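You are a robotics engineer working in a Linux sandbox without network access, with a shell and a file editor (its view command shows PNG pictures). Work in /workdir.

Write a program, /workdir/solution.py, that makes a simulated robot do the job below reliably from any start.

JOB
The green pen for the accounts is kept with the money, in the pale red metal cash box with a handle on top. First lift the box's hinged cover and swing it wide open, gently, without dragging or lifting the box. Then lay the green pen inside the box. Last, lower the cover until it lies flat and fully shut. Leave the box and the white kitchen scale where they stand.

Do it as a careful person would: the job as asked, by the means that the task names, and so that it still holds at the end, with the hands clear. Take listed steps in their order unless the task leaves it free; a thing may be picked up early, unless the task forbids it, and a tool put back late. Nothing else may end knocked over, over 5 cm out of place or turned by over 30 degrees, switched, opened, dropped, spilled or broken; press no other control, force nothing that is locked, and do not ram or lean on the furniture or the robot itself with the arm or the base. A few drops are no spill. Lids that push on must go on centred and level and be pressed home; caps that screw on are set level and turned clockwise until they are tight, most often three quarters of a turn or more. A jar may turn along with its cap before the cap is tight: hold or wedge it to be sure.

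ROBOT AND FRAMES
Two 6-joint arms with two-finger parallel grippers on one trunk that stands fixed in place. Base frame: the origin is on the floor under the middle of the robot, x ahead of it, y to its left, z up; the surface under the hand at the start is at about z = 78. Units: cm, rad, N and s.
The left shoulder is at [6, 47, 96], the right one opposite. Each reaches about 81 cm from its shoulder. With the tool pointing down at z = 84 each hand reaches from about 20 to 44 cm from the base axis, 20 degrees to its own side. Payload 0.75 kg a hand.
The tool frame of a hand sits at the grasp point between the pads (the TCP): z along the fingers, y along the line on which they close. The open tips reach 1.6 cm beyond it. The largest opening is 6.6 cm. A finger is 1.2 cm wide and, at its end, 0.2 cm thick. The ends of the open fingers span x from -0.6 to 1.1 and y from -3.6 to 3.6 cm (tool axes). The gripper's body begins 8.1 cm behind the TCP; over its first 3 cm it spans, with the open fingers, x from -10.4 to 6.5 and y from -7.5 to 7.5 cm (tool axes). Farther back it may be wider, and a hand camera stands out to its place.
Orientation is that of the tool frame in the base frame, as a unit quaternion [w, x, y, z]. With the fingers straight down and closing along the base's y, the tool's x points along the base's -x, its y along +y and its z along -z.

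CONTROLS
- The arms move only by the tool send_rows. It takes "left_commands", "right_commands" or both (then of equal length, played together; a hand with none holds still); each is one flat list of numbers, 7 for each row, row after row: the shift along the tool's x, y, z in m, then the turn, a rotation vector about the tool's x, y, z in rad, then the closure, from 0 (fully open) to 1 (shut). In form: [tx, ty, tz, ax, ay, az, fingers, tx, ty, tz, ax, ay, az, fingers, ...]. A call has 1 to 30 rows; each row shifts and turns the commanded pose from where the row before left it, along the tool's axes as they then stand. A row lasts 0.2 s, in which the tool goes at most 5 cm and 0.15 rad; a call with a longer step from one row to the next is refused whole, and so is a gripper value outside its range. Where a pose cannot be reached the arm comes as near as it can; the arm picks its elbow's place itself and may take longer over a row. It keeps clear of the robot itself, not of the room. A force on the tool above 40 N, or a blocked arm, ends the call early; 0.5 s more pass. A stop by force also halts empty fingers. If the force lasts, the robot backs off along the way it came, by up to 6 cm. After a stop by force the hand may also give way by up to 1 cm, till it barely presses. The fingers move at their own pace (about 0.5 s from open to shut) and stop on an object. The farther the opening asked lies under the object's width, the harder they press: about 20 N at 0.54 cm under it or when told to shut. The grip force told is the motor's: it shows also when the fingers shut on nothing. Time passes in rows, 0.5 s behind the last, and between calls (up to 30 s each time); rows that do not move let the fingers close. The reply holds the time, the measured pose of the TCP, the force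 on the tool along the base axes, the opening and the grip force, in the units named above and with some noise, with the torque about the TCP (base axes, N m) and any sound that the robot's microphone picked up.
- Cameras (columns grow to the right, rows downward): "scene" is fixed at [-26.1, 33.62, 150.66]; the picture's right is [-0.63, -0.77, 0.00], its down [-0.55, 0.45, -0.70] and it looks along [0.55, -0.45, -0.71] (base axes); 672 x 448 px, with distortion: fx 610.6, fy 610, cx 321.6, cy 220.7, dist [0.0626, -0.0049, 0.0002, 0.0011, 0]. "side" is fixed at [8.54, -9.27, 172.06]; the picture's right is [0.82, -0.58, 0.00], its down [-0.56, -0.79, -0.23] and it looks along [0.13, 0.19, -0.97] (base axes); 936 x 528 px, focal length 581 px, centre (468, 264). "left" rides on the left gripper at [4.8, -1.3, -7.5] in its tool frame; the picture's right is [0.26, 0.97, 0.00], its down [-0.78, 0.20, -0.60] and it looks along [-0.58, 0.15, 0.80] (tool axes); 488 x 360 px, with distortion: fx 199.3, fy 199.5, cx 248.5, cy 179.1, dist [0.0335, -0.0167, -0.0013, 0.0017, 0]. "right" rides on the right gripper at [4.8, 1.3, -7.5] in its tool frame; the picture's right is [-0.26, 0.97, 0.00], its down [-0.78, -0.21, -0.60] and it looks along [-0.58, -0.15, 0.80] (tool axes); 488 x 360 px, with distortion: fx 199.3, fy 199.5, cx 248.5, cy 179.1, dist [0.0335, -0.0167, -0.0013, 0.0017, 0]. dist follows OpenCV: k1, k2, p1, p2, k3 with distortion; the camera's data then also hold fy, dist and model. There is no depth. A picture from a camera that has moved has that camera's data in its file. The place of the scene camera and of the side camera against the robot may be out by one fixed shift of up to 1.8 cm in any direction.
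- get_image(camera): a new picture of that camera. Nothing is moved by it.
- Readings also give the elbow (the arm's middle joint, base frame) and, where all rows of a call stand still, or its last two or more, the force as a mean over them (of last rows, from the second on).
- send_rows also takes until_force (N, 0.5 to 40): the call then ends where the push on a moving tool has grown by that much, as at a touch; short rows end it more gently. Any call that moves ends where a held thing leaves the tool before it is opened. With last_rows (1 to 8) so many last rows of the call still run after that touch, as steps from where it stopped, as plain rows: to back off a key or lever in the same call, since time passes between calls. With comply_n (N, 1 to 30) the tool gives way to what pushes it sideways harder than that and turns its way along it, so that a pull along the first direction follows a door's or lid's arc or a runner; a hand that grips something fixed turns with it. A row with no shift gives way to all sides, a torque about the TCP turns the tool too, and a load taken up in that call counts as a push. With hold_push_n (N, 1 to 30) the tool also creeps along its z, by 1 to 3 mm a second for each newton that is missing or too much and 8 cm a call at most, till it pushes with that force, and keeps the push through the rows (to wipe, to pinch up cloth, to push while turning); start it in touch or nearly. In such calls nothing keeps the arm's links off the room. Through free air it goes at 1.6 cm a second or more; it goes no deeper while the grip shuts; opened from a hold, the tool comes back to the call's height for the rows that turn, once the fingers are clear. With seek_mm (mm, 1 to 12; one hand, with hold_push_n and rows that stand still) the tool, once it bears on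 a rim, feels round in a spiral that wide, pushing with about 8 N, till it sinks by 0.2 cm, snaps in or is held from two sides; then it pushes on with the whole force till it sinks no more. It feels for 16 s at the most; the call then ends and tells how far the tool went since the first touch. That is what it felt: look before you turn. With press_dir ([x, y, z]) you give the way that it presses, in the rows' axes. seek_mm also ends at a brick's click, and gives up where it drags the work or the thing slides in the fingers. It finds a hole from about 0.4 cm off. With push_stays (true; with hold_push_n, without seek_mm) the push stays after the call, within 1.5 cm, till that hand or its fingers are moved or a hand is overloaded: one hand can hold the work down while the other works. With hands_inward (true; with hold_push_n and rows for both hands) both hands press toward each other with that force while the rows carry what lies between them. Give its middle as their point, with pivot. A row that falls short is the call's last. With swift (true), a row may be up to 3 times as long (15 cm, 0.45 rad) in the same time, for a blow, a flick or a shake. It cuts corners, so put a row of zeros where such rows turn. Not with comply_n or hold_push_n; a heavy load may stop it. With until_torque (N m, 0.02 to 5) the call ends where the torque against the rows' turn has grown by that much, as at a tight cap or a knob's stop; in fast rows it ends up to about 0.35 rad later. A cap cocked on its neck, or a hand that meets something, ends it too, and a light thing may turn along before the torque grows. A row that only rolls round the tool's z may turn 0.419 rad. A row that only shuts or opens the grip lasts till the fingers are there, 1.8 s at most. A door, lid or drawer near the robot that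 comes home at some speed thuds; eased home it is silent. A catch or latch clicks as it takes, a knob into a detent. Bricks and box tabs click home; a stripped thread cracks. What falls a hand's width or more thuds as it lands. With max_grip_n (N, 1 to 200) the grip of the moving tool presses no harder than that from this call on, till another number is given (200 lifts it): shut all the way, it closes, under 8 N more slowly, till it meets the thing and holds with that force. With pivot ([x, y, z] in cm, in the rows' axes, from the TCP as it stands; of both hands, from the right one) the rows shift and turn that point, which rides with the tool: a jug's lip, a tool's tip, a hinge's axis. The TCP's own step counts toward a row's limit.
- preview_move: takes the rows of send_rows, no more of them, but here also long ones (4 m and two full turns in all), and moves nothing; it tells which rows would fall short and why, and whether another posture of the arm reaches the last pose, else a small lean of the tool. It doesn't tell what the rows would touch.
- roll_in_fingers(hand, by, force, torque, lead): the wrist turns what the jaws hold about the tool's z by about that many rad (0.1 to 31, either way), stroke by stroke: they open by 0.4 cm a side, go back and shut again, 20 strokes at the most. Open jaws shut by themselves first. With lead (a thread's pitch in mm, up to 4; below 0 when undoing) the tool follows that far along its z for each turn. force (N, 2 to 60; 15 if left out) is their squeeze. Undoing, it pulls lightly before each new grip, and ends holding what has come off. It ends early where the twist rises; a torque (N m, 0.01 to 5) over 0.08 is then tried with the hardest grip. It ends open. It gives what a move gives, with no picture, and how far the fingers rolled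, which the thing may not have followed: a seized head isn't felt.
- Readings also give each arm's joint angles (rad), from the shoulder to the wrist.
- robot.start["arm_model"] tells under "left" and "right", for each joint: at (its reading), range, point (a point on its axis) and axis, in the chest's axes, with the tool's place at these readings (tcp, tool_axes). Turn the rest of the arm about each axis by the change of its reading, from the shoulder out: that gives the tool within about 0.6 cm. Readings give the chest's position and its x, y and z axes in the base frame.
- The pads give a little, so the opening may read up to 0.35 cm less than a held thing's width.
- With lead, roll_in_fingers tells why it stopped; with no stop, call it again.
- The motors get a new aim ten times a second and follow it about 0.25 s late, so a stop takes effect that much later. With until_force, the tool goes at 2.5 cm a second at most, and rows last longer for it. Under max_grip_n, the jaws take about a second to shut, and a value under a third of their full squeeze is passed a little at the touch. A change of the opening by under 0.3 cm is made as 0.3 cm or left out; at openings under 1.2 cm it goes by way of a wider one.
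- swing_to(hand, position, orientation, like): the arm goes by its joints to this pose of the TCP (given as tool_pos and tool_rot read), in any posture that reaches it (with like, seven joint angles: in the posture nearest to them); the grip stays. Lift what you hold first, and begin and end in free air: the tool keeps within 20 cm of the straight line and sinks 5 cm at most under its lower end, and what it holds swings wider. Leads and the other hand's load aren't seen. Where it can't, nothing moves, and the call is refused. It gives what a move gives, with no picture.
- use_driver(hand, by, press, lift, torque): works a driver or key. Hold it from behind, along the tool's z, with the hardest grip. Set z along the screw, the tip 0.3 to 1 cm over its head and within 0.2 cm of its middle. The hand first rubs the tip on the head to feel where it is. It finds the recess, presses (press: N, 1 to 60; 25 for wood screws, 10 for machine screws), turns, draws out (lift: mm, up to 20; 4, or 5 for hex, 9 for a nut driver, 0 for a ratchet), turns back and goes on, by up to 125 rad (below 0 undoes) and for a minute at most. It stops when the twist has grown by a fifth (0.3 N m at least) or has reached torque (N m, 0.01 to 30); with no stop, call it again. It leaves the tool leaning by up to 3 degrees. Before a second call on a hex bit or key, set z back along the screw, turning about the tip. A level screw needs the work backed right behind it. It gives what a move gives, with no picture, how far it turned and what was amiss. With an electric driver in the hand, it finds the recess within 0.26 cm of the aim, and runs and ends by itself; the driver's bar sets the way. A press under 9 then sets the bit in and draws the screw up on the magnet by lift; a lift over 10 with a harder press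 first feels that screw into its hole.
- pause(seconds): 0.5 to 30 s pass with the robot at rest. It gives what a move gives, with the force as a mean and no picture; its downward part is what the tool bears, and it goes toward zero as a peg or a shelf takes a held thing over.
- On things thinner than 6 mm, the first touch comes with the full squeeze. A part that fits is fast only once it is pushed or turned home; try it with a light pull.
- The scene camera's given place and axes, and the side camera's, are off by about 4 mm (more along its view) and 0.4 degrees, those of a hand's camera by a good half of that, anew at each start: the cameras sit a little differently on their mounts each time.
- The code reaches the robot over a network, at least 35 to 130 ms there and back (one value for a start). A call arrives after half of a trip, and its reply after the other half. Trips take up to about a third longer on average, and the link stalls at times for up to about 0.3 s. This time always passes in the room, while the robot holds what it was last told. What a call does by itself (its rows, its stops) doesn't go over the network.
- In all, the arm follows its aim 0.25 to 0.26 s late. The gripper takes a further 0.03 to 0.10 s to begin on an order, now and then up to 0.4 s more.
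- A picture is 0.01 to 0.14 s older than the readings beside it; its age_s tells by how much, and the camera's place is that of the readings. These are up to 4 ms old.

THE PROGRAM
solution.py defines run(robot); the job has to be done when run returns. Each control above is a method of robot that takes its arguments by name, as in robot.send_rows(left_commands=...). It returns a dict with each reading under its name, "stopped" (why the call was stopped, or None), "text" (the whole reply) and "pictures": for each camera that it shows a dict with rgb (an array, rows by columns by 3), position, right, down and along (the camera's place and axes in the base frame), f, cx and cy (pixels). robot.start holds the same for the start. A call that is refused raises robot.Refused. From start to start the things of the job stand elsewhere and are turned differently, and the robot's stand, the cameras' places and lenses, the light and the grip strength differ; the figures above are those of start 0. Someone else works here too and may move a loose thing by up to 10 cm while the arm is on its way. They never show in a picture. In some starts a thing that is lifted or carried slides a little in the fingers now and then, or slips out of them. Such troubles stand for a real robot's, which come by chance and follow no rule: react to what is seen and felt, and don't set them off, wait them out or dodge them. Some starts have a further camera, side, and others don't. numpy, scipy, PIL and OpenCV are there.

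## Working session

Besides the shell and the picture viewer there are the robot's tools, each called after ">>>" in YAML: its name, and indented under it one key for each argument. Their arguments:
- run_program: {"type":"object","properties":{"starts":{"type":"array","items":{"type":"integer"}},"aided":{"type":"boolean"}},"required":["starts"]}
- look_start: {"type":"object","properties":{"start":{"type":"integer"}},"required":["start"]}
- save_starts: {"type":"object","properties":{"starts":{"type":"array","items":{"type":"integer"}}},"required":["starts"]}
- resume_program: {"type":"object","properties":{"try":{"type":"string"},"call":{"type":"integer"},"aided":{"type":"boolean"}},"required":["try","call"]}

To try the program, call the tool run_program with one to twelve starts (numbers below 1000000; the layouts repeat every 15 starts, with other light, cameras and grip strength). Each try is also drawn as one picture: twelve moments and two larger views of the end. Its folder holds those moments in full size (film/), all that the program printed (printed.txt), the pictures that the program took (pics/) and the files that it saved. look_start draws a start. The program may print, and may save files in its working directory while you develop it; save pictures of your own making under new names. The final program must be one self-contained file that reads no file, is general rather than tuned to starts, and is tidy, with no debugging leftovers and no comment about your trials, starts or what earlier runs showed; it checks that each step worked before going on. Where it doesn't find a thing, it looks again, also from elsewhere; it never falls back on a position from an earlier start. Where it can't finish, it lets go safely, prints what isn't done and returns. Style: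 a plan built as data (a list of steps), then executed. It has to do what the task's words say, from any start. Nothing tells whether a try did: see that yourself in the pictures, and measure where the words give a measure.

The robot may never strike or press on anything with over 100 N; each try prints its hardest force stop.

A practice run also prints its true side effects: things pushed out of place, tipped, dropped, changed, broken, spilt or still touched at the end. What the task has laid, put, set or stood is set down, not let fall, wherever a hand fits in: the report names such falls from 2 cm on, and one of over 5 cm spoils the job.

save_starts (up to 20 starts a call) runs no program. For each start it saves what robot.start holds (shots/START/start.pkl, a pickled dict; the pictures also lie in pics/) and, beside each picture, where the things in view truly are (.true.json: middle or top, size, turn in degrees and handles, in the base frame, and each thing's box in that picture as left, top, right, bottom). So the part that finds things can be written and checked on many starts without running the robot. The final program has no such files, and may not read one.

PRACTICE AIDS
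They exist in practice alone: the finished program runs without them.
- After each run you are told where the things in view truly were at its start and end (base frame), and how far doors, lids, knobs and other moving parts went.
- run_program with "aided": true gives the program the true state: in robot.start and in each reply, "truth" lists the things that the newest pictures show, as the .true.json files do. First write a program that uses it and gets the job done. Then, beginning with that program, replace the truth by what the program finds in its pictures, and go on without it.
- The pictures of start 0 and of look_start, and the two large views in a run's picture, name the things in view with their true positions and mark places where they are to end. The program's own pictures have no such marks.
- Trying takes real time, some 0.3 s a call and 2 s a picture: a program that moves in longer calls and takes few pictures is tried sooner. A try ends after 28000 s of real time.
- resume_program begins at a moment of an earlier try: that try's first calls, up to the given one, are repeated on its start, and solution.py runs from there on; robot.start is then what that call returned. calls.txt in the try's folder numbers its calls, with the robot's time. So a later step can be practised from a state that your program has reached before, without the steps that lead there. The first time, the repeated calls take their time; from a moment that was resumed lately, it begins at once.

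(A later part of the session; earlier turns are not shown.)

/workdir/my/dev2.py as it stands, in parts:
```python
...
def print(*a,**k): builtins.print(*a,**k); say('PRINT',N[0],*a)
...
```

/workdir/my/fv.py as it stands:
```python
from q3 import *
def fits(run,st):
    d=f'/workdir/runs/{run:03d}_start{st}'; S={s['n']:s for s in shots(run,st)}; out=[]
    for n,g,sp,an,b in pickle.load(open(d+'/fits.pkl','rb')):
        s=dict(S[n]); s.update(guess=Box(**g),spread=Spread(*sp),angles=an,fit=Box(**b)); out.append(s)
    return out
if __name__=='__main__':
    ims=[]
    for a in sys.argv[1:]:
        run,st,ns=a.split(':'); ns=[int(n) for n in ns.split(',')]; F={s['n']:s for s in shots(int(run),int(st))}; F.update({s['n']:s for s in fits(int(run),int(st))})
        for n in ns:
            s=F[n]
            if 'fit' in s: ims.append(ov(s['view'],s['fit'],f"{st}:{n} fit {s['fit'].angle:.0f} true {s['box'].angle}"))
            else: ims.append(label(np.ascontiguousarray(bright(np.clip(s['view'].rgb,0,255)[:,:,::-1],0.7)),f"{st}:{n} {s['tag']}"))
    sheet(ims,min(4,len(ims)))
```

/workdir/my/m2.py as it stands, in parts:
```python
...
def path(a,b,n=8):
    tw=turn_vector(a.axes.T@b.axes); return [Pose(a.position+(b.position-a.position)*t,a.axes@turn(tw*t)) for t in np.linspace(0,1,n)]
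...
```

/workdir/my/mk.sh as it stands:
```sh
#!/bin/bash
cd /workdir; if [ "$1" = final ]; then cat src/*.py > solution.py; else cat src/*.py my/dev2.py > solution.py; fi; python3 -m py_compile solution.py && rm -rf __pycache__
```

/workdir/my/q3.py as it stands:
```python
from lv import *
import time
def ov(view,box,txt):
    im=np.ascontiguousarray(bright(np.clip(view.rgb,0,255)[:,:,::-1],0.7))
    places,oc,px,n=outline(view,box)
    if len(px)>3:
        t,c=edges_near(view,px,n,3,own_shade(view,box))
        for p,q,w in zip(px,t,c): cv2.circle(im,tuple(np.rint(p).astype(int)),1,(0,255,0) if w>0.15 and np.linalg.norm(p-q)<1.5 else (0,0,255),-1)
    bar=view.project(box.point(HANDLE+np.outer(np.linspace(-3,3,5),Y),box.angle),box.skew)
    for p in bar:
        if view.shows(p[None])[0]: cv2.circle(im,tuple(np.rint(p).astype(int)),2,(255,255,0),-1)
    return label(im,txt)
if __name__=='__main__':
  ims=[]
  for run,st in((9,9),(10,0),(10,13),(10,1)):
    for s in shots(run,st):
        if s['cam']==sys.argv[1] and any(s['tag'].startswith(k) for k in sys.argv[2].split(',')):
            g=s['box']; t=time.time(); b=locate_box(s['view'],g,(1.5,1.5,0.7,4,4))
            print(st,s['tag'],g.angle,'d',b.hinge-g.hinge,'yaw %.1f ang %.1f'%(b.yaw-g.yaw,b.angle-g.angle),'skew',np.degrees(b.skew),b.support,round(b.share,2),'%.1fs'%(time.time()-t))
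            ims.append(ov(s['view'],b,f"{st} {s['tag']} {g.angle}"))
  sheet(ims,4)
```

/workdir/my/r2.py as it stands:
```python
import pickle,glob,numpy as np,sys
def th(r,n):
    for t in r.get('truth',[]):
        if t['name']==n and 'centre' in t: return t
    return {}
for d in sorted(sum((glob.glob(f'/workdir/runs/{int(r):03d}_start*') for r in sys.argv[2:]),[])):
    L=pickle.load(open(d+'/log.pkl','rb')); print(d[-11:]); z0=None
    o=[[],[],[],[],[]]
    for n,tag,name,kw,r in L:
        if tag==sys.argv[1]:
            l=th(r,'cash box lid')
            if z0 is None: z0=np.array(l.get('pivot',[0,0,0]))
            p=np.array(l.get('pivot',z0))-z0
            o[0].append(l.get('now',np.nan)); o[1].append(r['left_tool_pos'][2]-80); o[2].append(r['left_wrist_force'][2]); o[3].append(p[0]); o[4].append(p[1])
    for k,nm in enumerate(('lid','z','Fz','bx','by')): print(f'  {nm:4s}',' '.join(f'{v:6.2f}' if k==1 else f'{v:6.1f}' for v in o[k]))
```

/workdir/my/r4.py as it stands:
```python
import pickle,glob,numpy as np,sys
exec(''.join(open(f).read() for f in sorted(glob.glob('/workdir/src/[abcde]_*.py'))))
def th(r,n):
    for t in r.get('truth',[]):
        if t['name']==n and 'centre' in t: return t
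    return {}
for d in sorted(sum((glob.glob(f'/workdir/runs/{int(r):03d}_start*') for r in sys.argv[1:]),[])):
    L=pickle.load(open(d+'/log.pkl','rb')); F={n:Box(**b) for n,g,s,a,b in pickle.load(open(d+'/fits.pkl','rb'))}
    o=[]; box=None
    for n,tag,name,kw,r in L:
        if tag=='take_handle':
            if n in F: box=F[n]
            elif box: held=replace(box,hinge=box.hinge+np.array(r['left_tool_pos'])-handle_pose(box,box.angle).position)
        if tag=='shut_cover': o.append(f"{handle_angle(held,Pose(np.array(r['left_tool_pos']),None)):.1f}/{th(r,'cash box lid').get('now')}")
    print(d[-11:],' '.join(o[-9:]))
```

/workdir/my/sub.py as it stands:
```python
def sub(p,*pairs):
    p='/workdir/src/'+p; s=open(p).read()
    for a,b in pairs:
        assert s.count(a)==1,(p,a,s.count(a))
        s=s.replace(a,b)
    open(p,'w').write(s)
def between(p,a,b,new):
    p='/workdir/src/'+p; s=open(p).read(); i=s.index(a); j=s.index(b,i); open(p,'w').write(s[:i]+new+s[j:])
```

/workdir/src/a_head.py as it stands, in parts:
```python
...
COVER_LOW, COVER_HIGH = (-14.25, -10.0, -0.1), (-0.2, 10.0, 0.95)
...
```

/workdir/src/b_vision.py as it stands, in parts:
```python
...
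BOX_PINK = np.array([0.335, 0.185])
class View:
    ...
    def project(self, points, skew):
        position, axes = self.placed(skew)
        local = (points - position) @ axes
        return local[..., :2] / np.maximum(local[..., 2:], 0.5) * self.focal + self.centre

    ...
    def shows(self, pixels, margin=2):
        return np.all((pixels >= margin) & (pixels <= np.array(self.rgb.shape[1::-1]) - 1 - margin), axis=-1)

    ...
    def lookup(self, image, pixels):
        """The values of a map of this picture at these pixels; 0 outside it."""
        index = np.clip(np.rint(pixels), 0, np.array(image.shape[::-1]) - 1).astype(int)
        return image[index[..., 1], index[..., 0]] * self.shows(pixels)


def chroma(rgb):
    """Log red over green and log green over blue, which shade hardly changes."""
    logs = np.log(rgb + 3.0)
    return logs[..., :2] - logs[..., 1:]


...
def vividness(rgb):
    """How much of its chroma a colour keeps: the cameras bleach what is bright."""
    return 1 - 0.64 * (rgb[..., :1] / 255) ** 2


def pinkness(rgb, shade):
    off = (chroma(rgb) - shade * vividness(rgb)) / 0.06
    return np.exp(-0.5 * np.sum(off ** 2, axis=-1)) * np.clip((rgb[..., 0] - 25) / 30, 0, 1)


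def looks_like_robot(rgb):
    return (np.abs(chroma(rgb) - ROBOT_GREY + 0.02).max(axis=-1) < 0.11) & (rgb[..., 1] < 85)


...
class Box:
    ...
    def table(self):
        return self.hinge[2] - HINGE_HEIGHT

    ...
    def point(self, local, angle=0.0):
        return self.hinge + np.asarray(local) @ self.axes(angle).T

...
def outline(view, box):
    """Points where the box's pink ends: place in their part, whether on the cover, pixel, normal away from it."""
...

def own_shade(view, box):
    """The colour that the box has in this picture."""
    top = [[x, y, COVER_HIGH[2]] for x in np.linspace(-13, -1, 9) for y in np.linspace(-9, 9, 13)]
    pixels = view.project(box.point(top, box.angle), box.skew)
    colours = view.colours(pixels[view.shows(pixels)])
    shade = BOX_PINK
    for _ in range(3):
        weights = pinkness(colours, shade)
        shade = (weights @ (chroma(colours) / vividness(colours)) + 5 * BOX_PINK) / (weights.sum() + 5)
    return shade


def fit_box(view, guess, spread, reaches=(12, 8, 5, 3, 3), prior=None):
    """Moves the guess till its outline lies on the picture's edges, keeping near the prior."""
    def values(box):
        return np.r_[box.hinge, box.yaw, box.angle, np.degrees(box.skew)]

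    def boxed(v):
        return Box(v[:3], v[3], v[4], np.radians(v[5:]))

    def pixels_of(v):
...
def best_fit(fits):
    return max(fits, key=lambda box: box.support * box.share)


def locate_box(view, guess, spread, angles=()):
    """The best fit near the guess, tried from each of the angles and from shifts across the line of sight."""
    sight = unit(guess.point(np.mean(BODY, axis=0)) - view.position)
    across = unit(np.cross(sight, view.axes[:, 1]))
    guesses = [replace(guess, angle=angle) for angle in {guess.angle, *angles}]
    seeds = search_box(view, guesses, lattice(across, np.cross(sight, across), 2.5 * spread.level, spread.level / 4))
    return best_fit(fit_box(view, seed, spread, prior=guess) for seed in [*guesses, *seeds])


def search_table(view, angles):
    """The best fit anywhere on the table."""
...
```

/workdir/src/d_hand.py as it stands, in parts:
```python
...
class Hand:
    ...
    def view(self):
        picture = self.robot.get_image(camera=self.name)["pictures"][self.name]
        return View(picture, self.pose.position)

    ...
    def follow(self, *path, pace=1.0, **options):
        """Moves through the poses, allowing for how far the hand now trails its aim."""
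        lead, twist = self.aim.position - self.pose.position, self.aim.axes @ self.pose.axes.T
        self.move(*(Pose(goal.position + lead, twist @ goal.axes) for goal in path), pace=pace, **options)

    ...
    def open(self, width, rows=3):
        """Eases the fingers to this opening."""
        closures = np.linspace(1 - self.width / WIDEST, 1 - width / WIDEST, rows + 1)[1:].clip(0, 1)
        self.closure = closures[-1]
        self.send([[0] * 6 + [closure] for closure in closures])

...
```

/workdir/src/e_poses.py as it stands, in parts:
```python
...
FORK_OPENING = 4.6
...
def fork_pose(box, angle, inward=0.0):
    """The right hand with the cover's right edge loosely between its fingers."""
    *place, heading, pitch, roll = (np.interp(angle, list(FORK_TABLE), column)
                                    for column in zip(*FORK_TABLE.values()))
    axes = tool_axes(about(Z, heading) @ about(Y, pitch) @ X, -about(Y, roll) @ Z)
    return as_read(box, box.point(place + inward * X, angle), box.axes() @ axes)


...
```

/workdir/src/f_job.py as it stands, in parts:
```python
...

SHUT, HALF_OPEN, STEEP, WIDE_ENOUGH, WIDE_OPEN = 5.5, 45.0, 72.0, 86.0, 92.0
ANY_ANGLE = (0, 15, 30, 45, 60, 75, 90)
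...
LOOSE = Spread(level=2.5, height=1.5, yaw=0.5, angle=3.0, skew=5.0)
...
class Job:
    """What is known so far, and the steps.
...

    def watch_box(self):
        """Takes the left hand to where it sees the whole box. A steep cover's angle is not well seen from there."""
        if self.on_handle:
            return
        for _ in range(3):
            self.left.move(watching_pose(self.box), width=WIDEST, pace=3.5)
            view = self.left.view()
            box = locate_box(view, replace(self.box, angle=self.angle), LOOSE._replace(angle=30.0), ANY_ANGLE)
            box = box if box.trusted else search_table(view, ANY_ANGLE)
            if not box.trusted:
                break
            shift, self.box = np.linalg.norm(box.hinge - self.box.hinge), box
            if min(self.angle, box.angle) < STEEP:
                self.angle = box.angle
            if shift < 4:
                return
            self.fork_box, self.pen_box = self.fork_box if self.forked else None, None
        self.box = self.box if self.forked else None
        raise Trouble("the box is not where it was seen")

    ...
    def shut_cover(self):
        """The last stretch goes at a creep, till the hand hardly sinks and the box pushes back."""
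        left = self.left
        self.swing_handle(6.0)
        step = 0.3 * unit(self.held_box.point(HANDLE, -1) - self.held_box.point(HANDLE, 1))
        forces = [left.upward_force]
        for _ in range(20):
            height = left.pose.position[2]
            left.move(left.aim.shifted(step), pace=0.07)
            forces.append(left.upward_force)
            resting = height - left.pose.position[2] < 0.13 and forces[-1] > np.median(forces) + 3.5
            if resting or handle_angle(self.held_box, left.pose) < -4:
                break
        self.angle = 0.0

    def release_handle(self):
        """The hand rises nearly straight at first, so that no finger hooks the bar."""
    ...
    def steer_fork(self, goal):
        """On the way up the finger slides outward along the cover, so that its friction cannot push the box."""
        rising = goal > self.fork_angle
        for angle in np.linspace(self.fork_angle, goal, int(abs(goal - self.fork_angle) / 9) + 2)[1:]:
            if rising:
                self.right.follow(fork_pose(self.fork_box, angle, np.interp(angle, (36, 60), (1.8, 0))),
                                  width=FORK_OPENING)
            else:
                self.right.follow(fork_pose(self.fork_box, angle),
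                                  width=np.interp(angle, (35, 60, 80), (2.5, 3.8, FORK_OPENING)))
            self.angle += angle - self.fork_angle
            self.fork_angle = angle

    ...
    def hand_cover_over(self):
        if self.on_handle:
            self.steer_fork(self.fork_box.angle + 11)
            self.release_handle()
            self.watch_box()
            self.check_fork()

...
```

```bash
cd /workdir/my; python3 - <<'E'
from sub import *
between('b_vision.py',"def own_shade","def fit_box",'''def cover_top(view, box):
    """Pixels spread over as much of the cover's top as is in the picture."""
    top = [[x, y, COVER_HIGH[2]] for x in np.linspace(-13, -1, 9) for y in np.linspace(-9, 9, 13)]
    pixels = view.project(box.point(top, box.angle), box.skew)
    return pixels[view.shows(pixels)]


def own_shade(view, box):
    """The colour that the box has in this picture."""
    colours = view.colours(cover_top(view, box))
    shade = BOX_PINK
    for _ in range(3):
        weights = pinkness(colours, shade)
        shade = (weights @ (chroma(colours) / vividness(colours)) + 5 * BOX_PINK) / (weights.sum() + 5)
    return shade


def has_plain_top(view, box):
    """Tells a shut cover from a raised one seen edge-on, which gives the box much the same outline."""
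    pixels = cover_top(view, box)
    pixels = pixels[~looks_like_robot(view.colours(pixels))]
    brightness = cv2.GaussianBlur(np.log(view.rgb[..., 0] + 10), (0, 0), 1.0)
    return np.sum(view.lookup(np.hypot(*np.gradient(brightness)), pixels) > 0.02) < 0.36 * len(pixels)


''')
sub('b_vision.py',("    return best_fit(fit_box(view, seed, spread, prior=guess) for seed in [*guesses, *seeds])\n",
'''    box = best_fit(fit_box(view, seed, spread, prior=guess) for seed in [*guesses, *seeds])
    for _ in range(2):
        box = best_fit([box, fit_box(view, box, spread, (24, 16, 12, 8, 5, 3, 3), guess)])
    return box
'''))
sub('f_job.py',("WIDE_OPEN = 5.5, 45.0","WIDE_OPEN = 4.0, 45.0"),
('''            view = self.left.view()
            box = locate_box(view, replace(self.box, angle=self.angle), LOOSE._replace(angle=30.0), ANY_ANGLE)
            box = box if box.trusted else search_table(view, ANY_ANGLE)
''','''            box = self.box_in(self.left.view())
'''),
('''    def watch_box(self):''','''    def box_in(self, view):
        """The box where it was, its cover as expected or else at any angle; failing that, anywhere on the table."""
        fits = []
        for angle in (self.angle, *ANY_ANGLE):
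            box = locate_box(view, replace(self.box, angle=angle), LOOSE._replace(angle=8.0) if fits else LOOSE)
            fits.append(box if box.angle > 15 or has_plain_top(view, box) else replace(box, share=0.0))
            if fits[0].trusted and fits[0].share > 0.8:
                break
        return best_fit(fits) if best_fit(fits).trusted else search_table(view, ANY_ANGLE)

    def watch_box(self):'''),
('''            if rising:
                self.right.follow(fork_pose(self.fork_box, angle, np.interp(angle, (36, 60), (1.8, 0))),
                                  width=FORK_OPENING)
            else:
                self.right.follow(fork_pose(self.fork_box, angle),
                                  width=np.interp(angle, (35, 60, 80), (2.5, 3.8, FORK_OPENING)))
''','''            opening = np.interp(angle, (35, 60, 80), (FORK_OPENING if rising else 2.5, FORK_OPENING, 5.4))
            inward = np.interp(angle, (36, 60), (1.8, 0)) if rising else 0.0
            self.right.follow(fork_pose(self.fork_box, angle, inward), width=opening)
'''))
E
cat > r9.py <<'E'
from fv import *
import os,glob,time,types
exec(''.join(open(f).read() for f in sorted(glob.glob('/workdir/src/[def]_*.py'))))
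for d in sorted(glob.glob('/workdir/runs/0[12][028]_start*')):
    if not os.path.exists(d+'/fits.pkl'): continue
    run,st=int(d.split('/')[-1][:3]),int(d.split('start')[1]); o=f"{run}:{st}"
    for s in fits(run,st):
        if s['cam']=='left' and s['spread'].angle>20:
            t=s['box'].angle; o+=f" | {t:.0f}:"
            for exp in ([s['guess'].angle]+([31 if t<10 else 0] if t<50 and s['n']<50 else [])):
                b=Job.box_in(types.SimpleNamespace(box=s['guess'],angle=exp),s['view'])
                o+=f" {b.angle-t:+.1f}({b.share:.2f})"+('!!!' if abs(b.angle-t)>6 or not b.trusted else '')
    print(o,flush=True)
E
time python3 r9.py
```

```text
12:60 | -0: -0.9(0.99) -1.0(0.99) | 26: -2.7(0.87) -2.7(0.87) | 91: +12.6(0.88)!!! | -0: -1.3(0.99)
12:65 | -0: -0.6(0.95) -0.7(0.95) | 28: -1.9(0.80) -1.9(0.80) | 92: -3.6(0.78) | -0: -0.1(0.99)
12:68 | -0: +0.1(0.98) +0.6(0.99) | 27: -0.9(0.82) -0.9(0.82) | 92: +4.7(0.91) | 92: +4.0(0.95) | 92: +4.8(0.94) | 92: +4.8(0.92) | 92: +3.9(0.95) | 92: +6.2(0.91)!!! | 92: +5.7(0.93)
12:73 | -0: +3.6(0.96) +31.2(0.83)!!! | 22: +1.3(0.87) +0.3(0.87) | 92: +1.0(0.97) | 92: +1.0(0.96) | -0: -0.3(0.98)
18:62 | -0: +2.0(0.97) +2.1(0.97) | 30: -0.1(0.94) -0.1(0.94) | 94: +0.9(0.98) | -0: -0.1(0.99)
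18:63 | -0: +2.6(0.97) +3.1(0.98) | 33: +3.0(0.86) -2.0(0.93) | 71: -3.5(0.81) | 92: +0.2(0.92) | -0: -0.1(1.00)
18:66 | -0: -0.3(0.99) -0.3(0.99) | 30: +0.5(0.93) -0.3(0.93) | 91: +0.3(0.99) | -0: +1.2(1.00)
18:71 | -0: +0.3(0.97) +1.2(0.98) | 26: +0.0(0.92) +0.0(0.92) | 92: +1.5(0.92) | 92: +0.3(0.91) | -0: -0.4(0.86)
18:83 | -0: +0.5(0.98) +0.5(0.99) | 26: -1.5(0.87) -1.5(0.87) | 91: -1.2(0.94) | -0: -0.8(0.97)
18:88 | -0: +1.8(0.96) +2.0(0.97) | 30: +0.3(0.94) +0.3(0.94) | 91: +1.5(0.98) | -0: +1.1(0.99)
20:61 | -0: +3.1(0.96) +19.0(0.86)!!! | 31: +5.5(0.75) +29.5(0.63)!!! | -0: -5.7(0.97) | 33: -3.3(0.80) | 92: -2.0(0.85) | 78: -0.4(0.83) | 78: -0.1(0.83) | -0: +0.2(0.95)
20:64 | -0: -0.7(0.98) -0.9(0.98) | 28: -1.0(0.85) -1.0(0.85) | 93: +1.2(0.94) | -0: -0.4(0.98)
20:67 | -0: +2.7(0.98) +3.1(0.98) | 30: +8.2(0.83)!!! -1.3(0.88) | 92: -4.7(0.88) | 78: +1.1(0.75) | 78: -5.4(0.87) | -0: -0.9(0.88)
20:69 | -0: +0.8(0.98) +0.8(0.98) | 30: +8.0(0.85)!!! -1.0(0.88) | 94: +1.6(0.90) | -0: +1.1(0.94)
20:70 | -0: -0.9(0.84) +0.3(0.95) | 30: -4.4(0.84) -4.4(0.84) | 94: -0.1(0.95) | -0: -0.8(0.82)
20:72 | -0: -0.6(1.00) -0.6(1.00) | 30: -5.4(0.88) -5.4(0.88) | 91: -1.7(0.94) | 77: -2.0(0.82) | 77: -0.7(0.82) | -0: -1.6(0.95)
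20:74 | -0: -0.2(1.00) +32.7(0.81)!!! | 27: -0.9(0.86) -0.9(0.86) | 93: -0.0(0.95) | -0: -0.7(0.99)
real	4m37.001s
user	4m35.011s
sys	0m5.586s
```

```bash
cd /workdir/my; python3 r4.py 20; python3 r2.py shut_cover 20 | cut -c1-190
```

```text
020_start61 6.7/7.6 6.4/7.4 5.4/6.3 4.6/5.5 3.2/4.0 2.0/2.8 0.1/0.8 -0.7/-0.0 -0.9/-0.0
020_start64 6.7/10.2 4.8/8.5 3.4/7.0 0.8/4.3 0.2/3.7 -1.2/2.4 -3.1/0.5 -3.8/-0.0 -3.9/-0.0
020_start67 4.4/6.0 3.5/5.1 2.3/4.0 1.2/2.9 -0.3/1.3 -0.7/0.8 -1.6/0.0 -2.1/-0.0 -2.5/-0.0
020_start69 12.6/10.3 10.4/8.0 8.5/6.2 6.2/4.0 4.8/2.6 3.8/1.5 2.6/0.3 2.4/-0.0 2.2/-0.0
020_start70 8.1/10.3 6.2/8.5 4.4/6.7 2.8/5.2 1.4/3.7 -0.3/2.1 -1.5/0.9 -2.4/-0.0 -2.5/-0.0
020_start72 6.8/13.9 5.3/12.2 4.0/10.8 2.3/9.2 1.0/7.8 -0.8/6.1 -2.0/4.8 -2.7/4.1 -4.0/2.7
020_start74 4.8/5.1 3.3/3.6 2.0/2.3 0.8/1.2 -0.4/-0.0 -0.6/-0.0 -1.2/-0.0 -1.8/-0.0 -2.2/-0.0
020_start61
  lid    27.7   24.1   22.8   21.0   18.7   17.5   13.4   13.0   11.4   11.2   10.2    7.6    7.4    6.3    5.5    4.0    2.8    0.8   -0.0   -0.0
  z     11.79  11.21  11.00  10.67  10.27  10.06   9.32   9.23   8.93   8.90   8.74   8.24   8.19   8.01   7.85   7.58   7.34   6.96   6.78   6.73
  Fz      5.5    5.9    5.7    4.7    3.6    3.1    0.4    0.1   -0.3   -0.4    1.4    2.8    2.8    3.5    3.5    4.7    5.8    3.5    6.1    8.1
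  bx      0.0    0.0    0.0    0.0    0.0    0.0    0.0    0.0    0.0    0.0   -0.1   -0.3   -0.3   -0.4   -0.4   -0.4   -0.4   -0.4   -0.4   -0.4
  by      0.0    0.0    0.0    0.0    0.0    0.0    0.0    0.0    0.0    0.0    0.0    0.0    0.0   -0.1   -0.1   -0.1   -0.1   -0.1   -0.1   -0.1
020_start64
  lid    26.4   23.6   22.5   19.1   18.7   16.7   15.2   12.0   10.2    8.5    7.0    4.3    3.7    2.4    0.5   -0.0   -0.0
  z     11.97  11.52  11.34  10.74  10.64  10.29  10.01   9.40   9.05   8.70   8.42   7.86   7.75   7.47   7.08   6.93   6.90
  Fz      5.7    6.2    6.8    5.3    5.4    4.7    6.6    7.8    6.8    6.1    7.0    1.4    5.4    4.9    3.8    7.4   14.5
  bx      0.0    0.0    0.0    0.0    0.0    0.0    0.0    0.0    0.1    0.1    0.2    0.3    0.3    0.3    0.3    0.3    0.4
  by      0.0    0.0    0.0    0.0    0.0    0.0    0.0    0.0    0.0    0.0    0.0    0.0    0.0    0.0    0.0    0.0    0.0
020_start67
  lid    27.6   25.4   23.2   21.3   19.4   16.4   15.7   13.8   12.5   11.2   10.0    8.8    7.3    6.0    5.1    4.0    2.9    1.3    0.8    0.0   -0.0   -0.0
  z     12.43  12.10  11.72  11.39  11.05  10.53  10.39  10.03   9.79   9.54   9.32   9.10   8.82   8.59   8.40   8.17   7.95   7.64   7.57   7.39   7.28   7.17
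  Fz      7.7    7.3    5.5    4.7    3.2    2.8    1.5   -0.4    0.1   -0.5    0.7    2.2    1.9    1.9    2.5    3.0    3.6    1.5    3.8    5.4    6.1    7.2
  bx      0.0    0.0    0.0    0.0    0.0    0.0    0.0    0.1    0.1    0.1    0.1    0.1    0.1    0.0    0.0    0.0    0.0    0.0    0.0    0.0    0.0    0.0
  by      0.0    0.0    0.0    0.0    0.0    0.0    0.0    0.0    0.1    0.1    0.1    0.1    0.1    0.1    0.1    0.1    0.1    0.1    0.1    0.1    0.1    0.1
020_start69
  lid    23.3   20.9   18.3   16.3   14.6   12.3   10.3    8.0    6.2    4.0    2.6    1.5    0.3   -0.0   -0.0
  z     11.22  10.86  10.37  10.04   9.76   9.37   9.00   8.59   8.22   7.79   7.52   7.32   7.08   7.03   6.99
  Fz      5.1    4.7    4.9    4.3    4.6    5.7    4.3    3.6    5.1    5.4    4.8    5.0    5.3    8.3    8.9
  bx      0.0    0.0    0.0    0.0   -0.1   -0.1   -0.1   -0.1   -0.1   -0.2   -0.2   -0.2   -0.2   -0.2   -0.2
  by      0.0    0.0    0.0    0.0    0.1    0.1    0.1    0.1    0.1    0.0    0.0    0.0    0.0    0.0    0.0
020_start70
  lid    25.4   23.4   21.7   19.5   18.4   15.9   14.1   13.0   10.3    8.5    6.7    5.2    3.7    2.1    0.9   -0.0   -0.0
  z     11.54  11.16  10.87  10.49  10.29   9.85   9.51   9.32   8.81   8.47   8.11   7.78   7.50   7.17   6.93   6.73   6.71
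  Fz      6.1    6.7    5.4    3.6    3.9    4.4    3.9    4.0    5.0    5.7    5.5    6.1    4.8    5.0    5.0    7.7   11.8
  bx      0.0    0.0    0.0    0.0    0.0    0.0    0.0    0.0   -0.1   -0.1   -0.1   -0.1   -0.1   -0.1   -0.1   -0.1   -0.1
  by      0.0    0.0    0.0    0.0    0.0    0.0    0.0    0.0    0.0    0.0    0.0    0.0    0.0    0.0    0.0    0.0    0.0
020_start72
  lid    33.0   31.0   29.1   28.4   23.3   23.2   21.9   20.1   18.8   18.1   17.3   14.8   13.9   12.2   10.8    9.2    7.8    6.1    4.8    4.1    2.7
  z     12.96  12.61  12.32  12.22  11.37  11.36  11.13  10.80  10.59  10.45  10.33   9.88   9.68   9.39   9.12   8.80   8.54   8.18   7.94   7.80   7.52
  Fz      3.4    4.3    1.8    1.7   -0.1   -0.3   -0.7    0.3    0.7    1.0    3.7    4.1    6.0    5.4    5.9    4.4    5.2    3.9    4.3    4.1    5.0
  bx      0.0    0.0    0.0    0.0    0.0    0.0    0.0    0.0    0.0    0.0    0.0    0.0    0.0    0.0    0.1    0.1    0.1    0.1    0.1    0.1    0.1
  by      0.0    0.0    0.0    0.0    0.0    0.0    0.0    0.1    0.1    0.1    0.1    0.1    0.0    0.0    0.0    0.0    0.0    0.0    0.0    0.0    0.0
020_start74
  lid    26.7   23.1   21.9   20.1   17.5   15.5   13.7   11.4    9.4    6.8    5.1    3.6    2.3    1.2   -0.0   -0.0   -0.0   -0.0   -0.0
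  z     12.34  11.74  11.57  11.25  10.81  10.49  10.17   9.73   9.38   8.86   8.56   8.26   7.99   7.74   7.50   7.45   7.30   7.14   7.05
  Fz      6.0    5.3    4.1    5.3    5.6    4.7    5.2    5.2    6.0    6.4    6.1    5.5    6.4    6.0    7.2    8.7    9.8   11.1   13.6
  bx      0.0    0.0    0.0    0.0    0.0    0.0   -0.1   -0.1   -0.1   -0.1   -0.1   -0.1   -0.1   -0.1   -0.1   -0.1   -0.1   -0.1   -0.1
  by      0.0    0.0    0.0    0.0    0.0    0.1    0.1    0.1    0.1    0.1    0.1    0.1    0.1    0.1    0.1    0.1    0.1    0.1    0.1
```

```bash
cd /workdir/my; python3 - <<'E'
from sub import *
sub('f_job.py',("left.pose) < -4:","left.pose) < -9:"),
('''            self.steer_fork(self.fork_box.angle + 11)
            self.release_handle()
''','''            self.steer_fork(self.fork_box.angle + 11)
            self.angle = self.fork_box.angle
            self.release_handle()
'''))
E
./mk.sh
```

```text
(no output)
```

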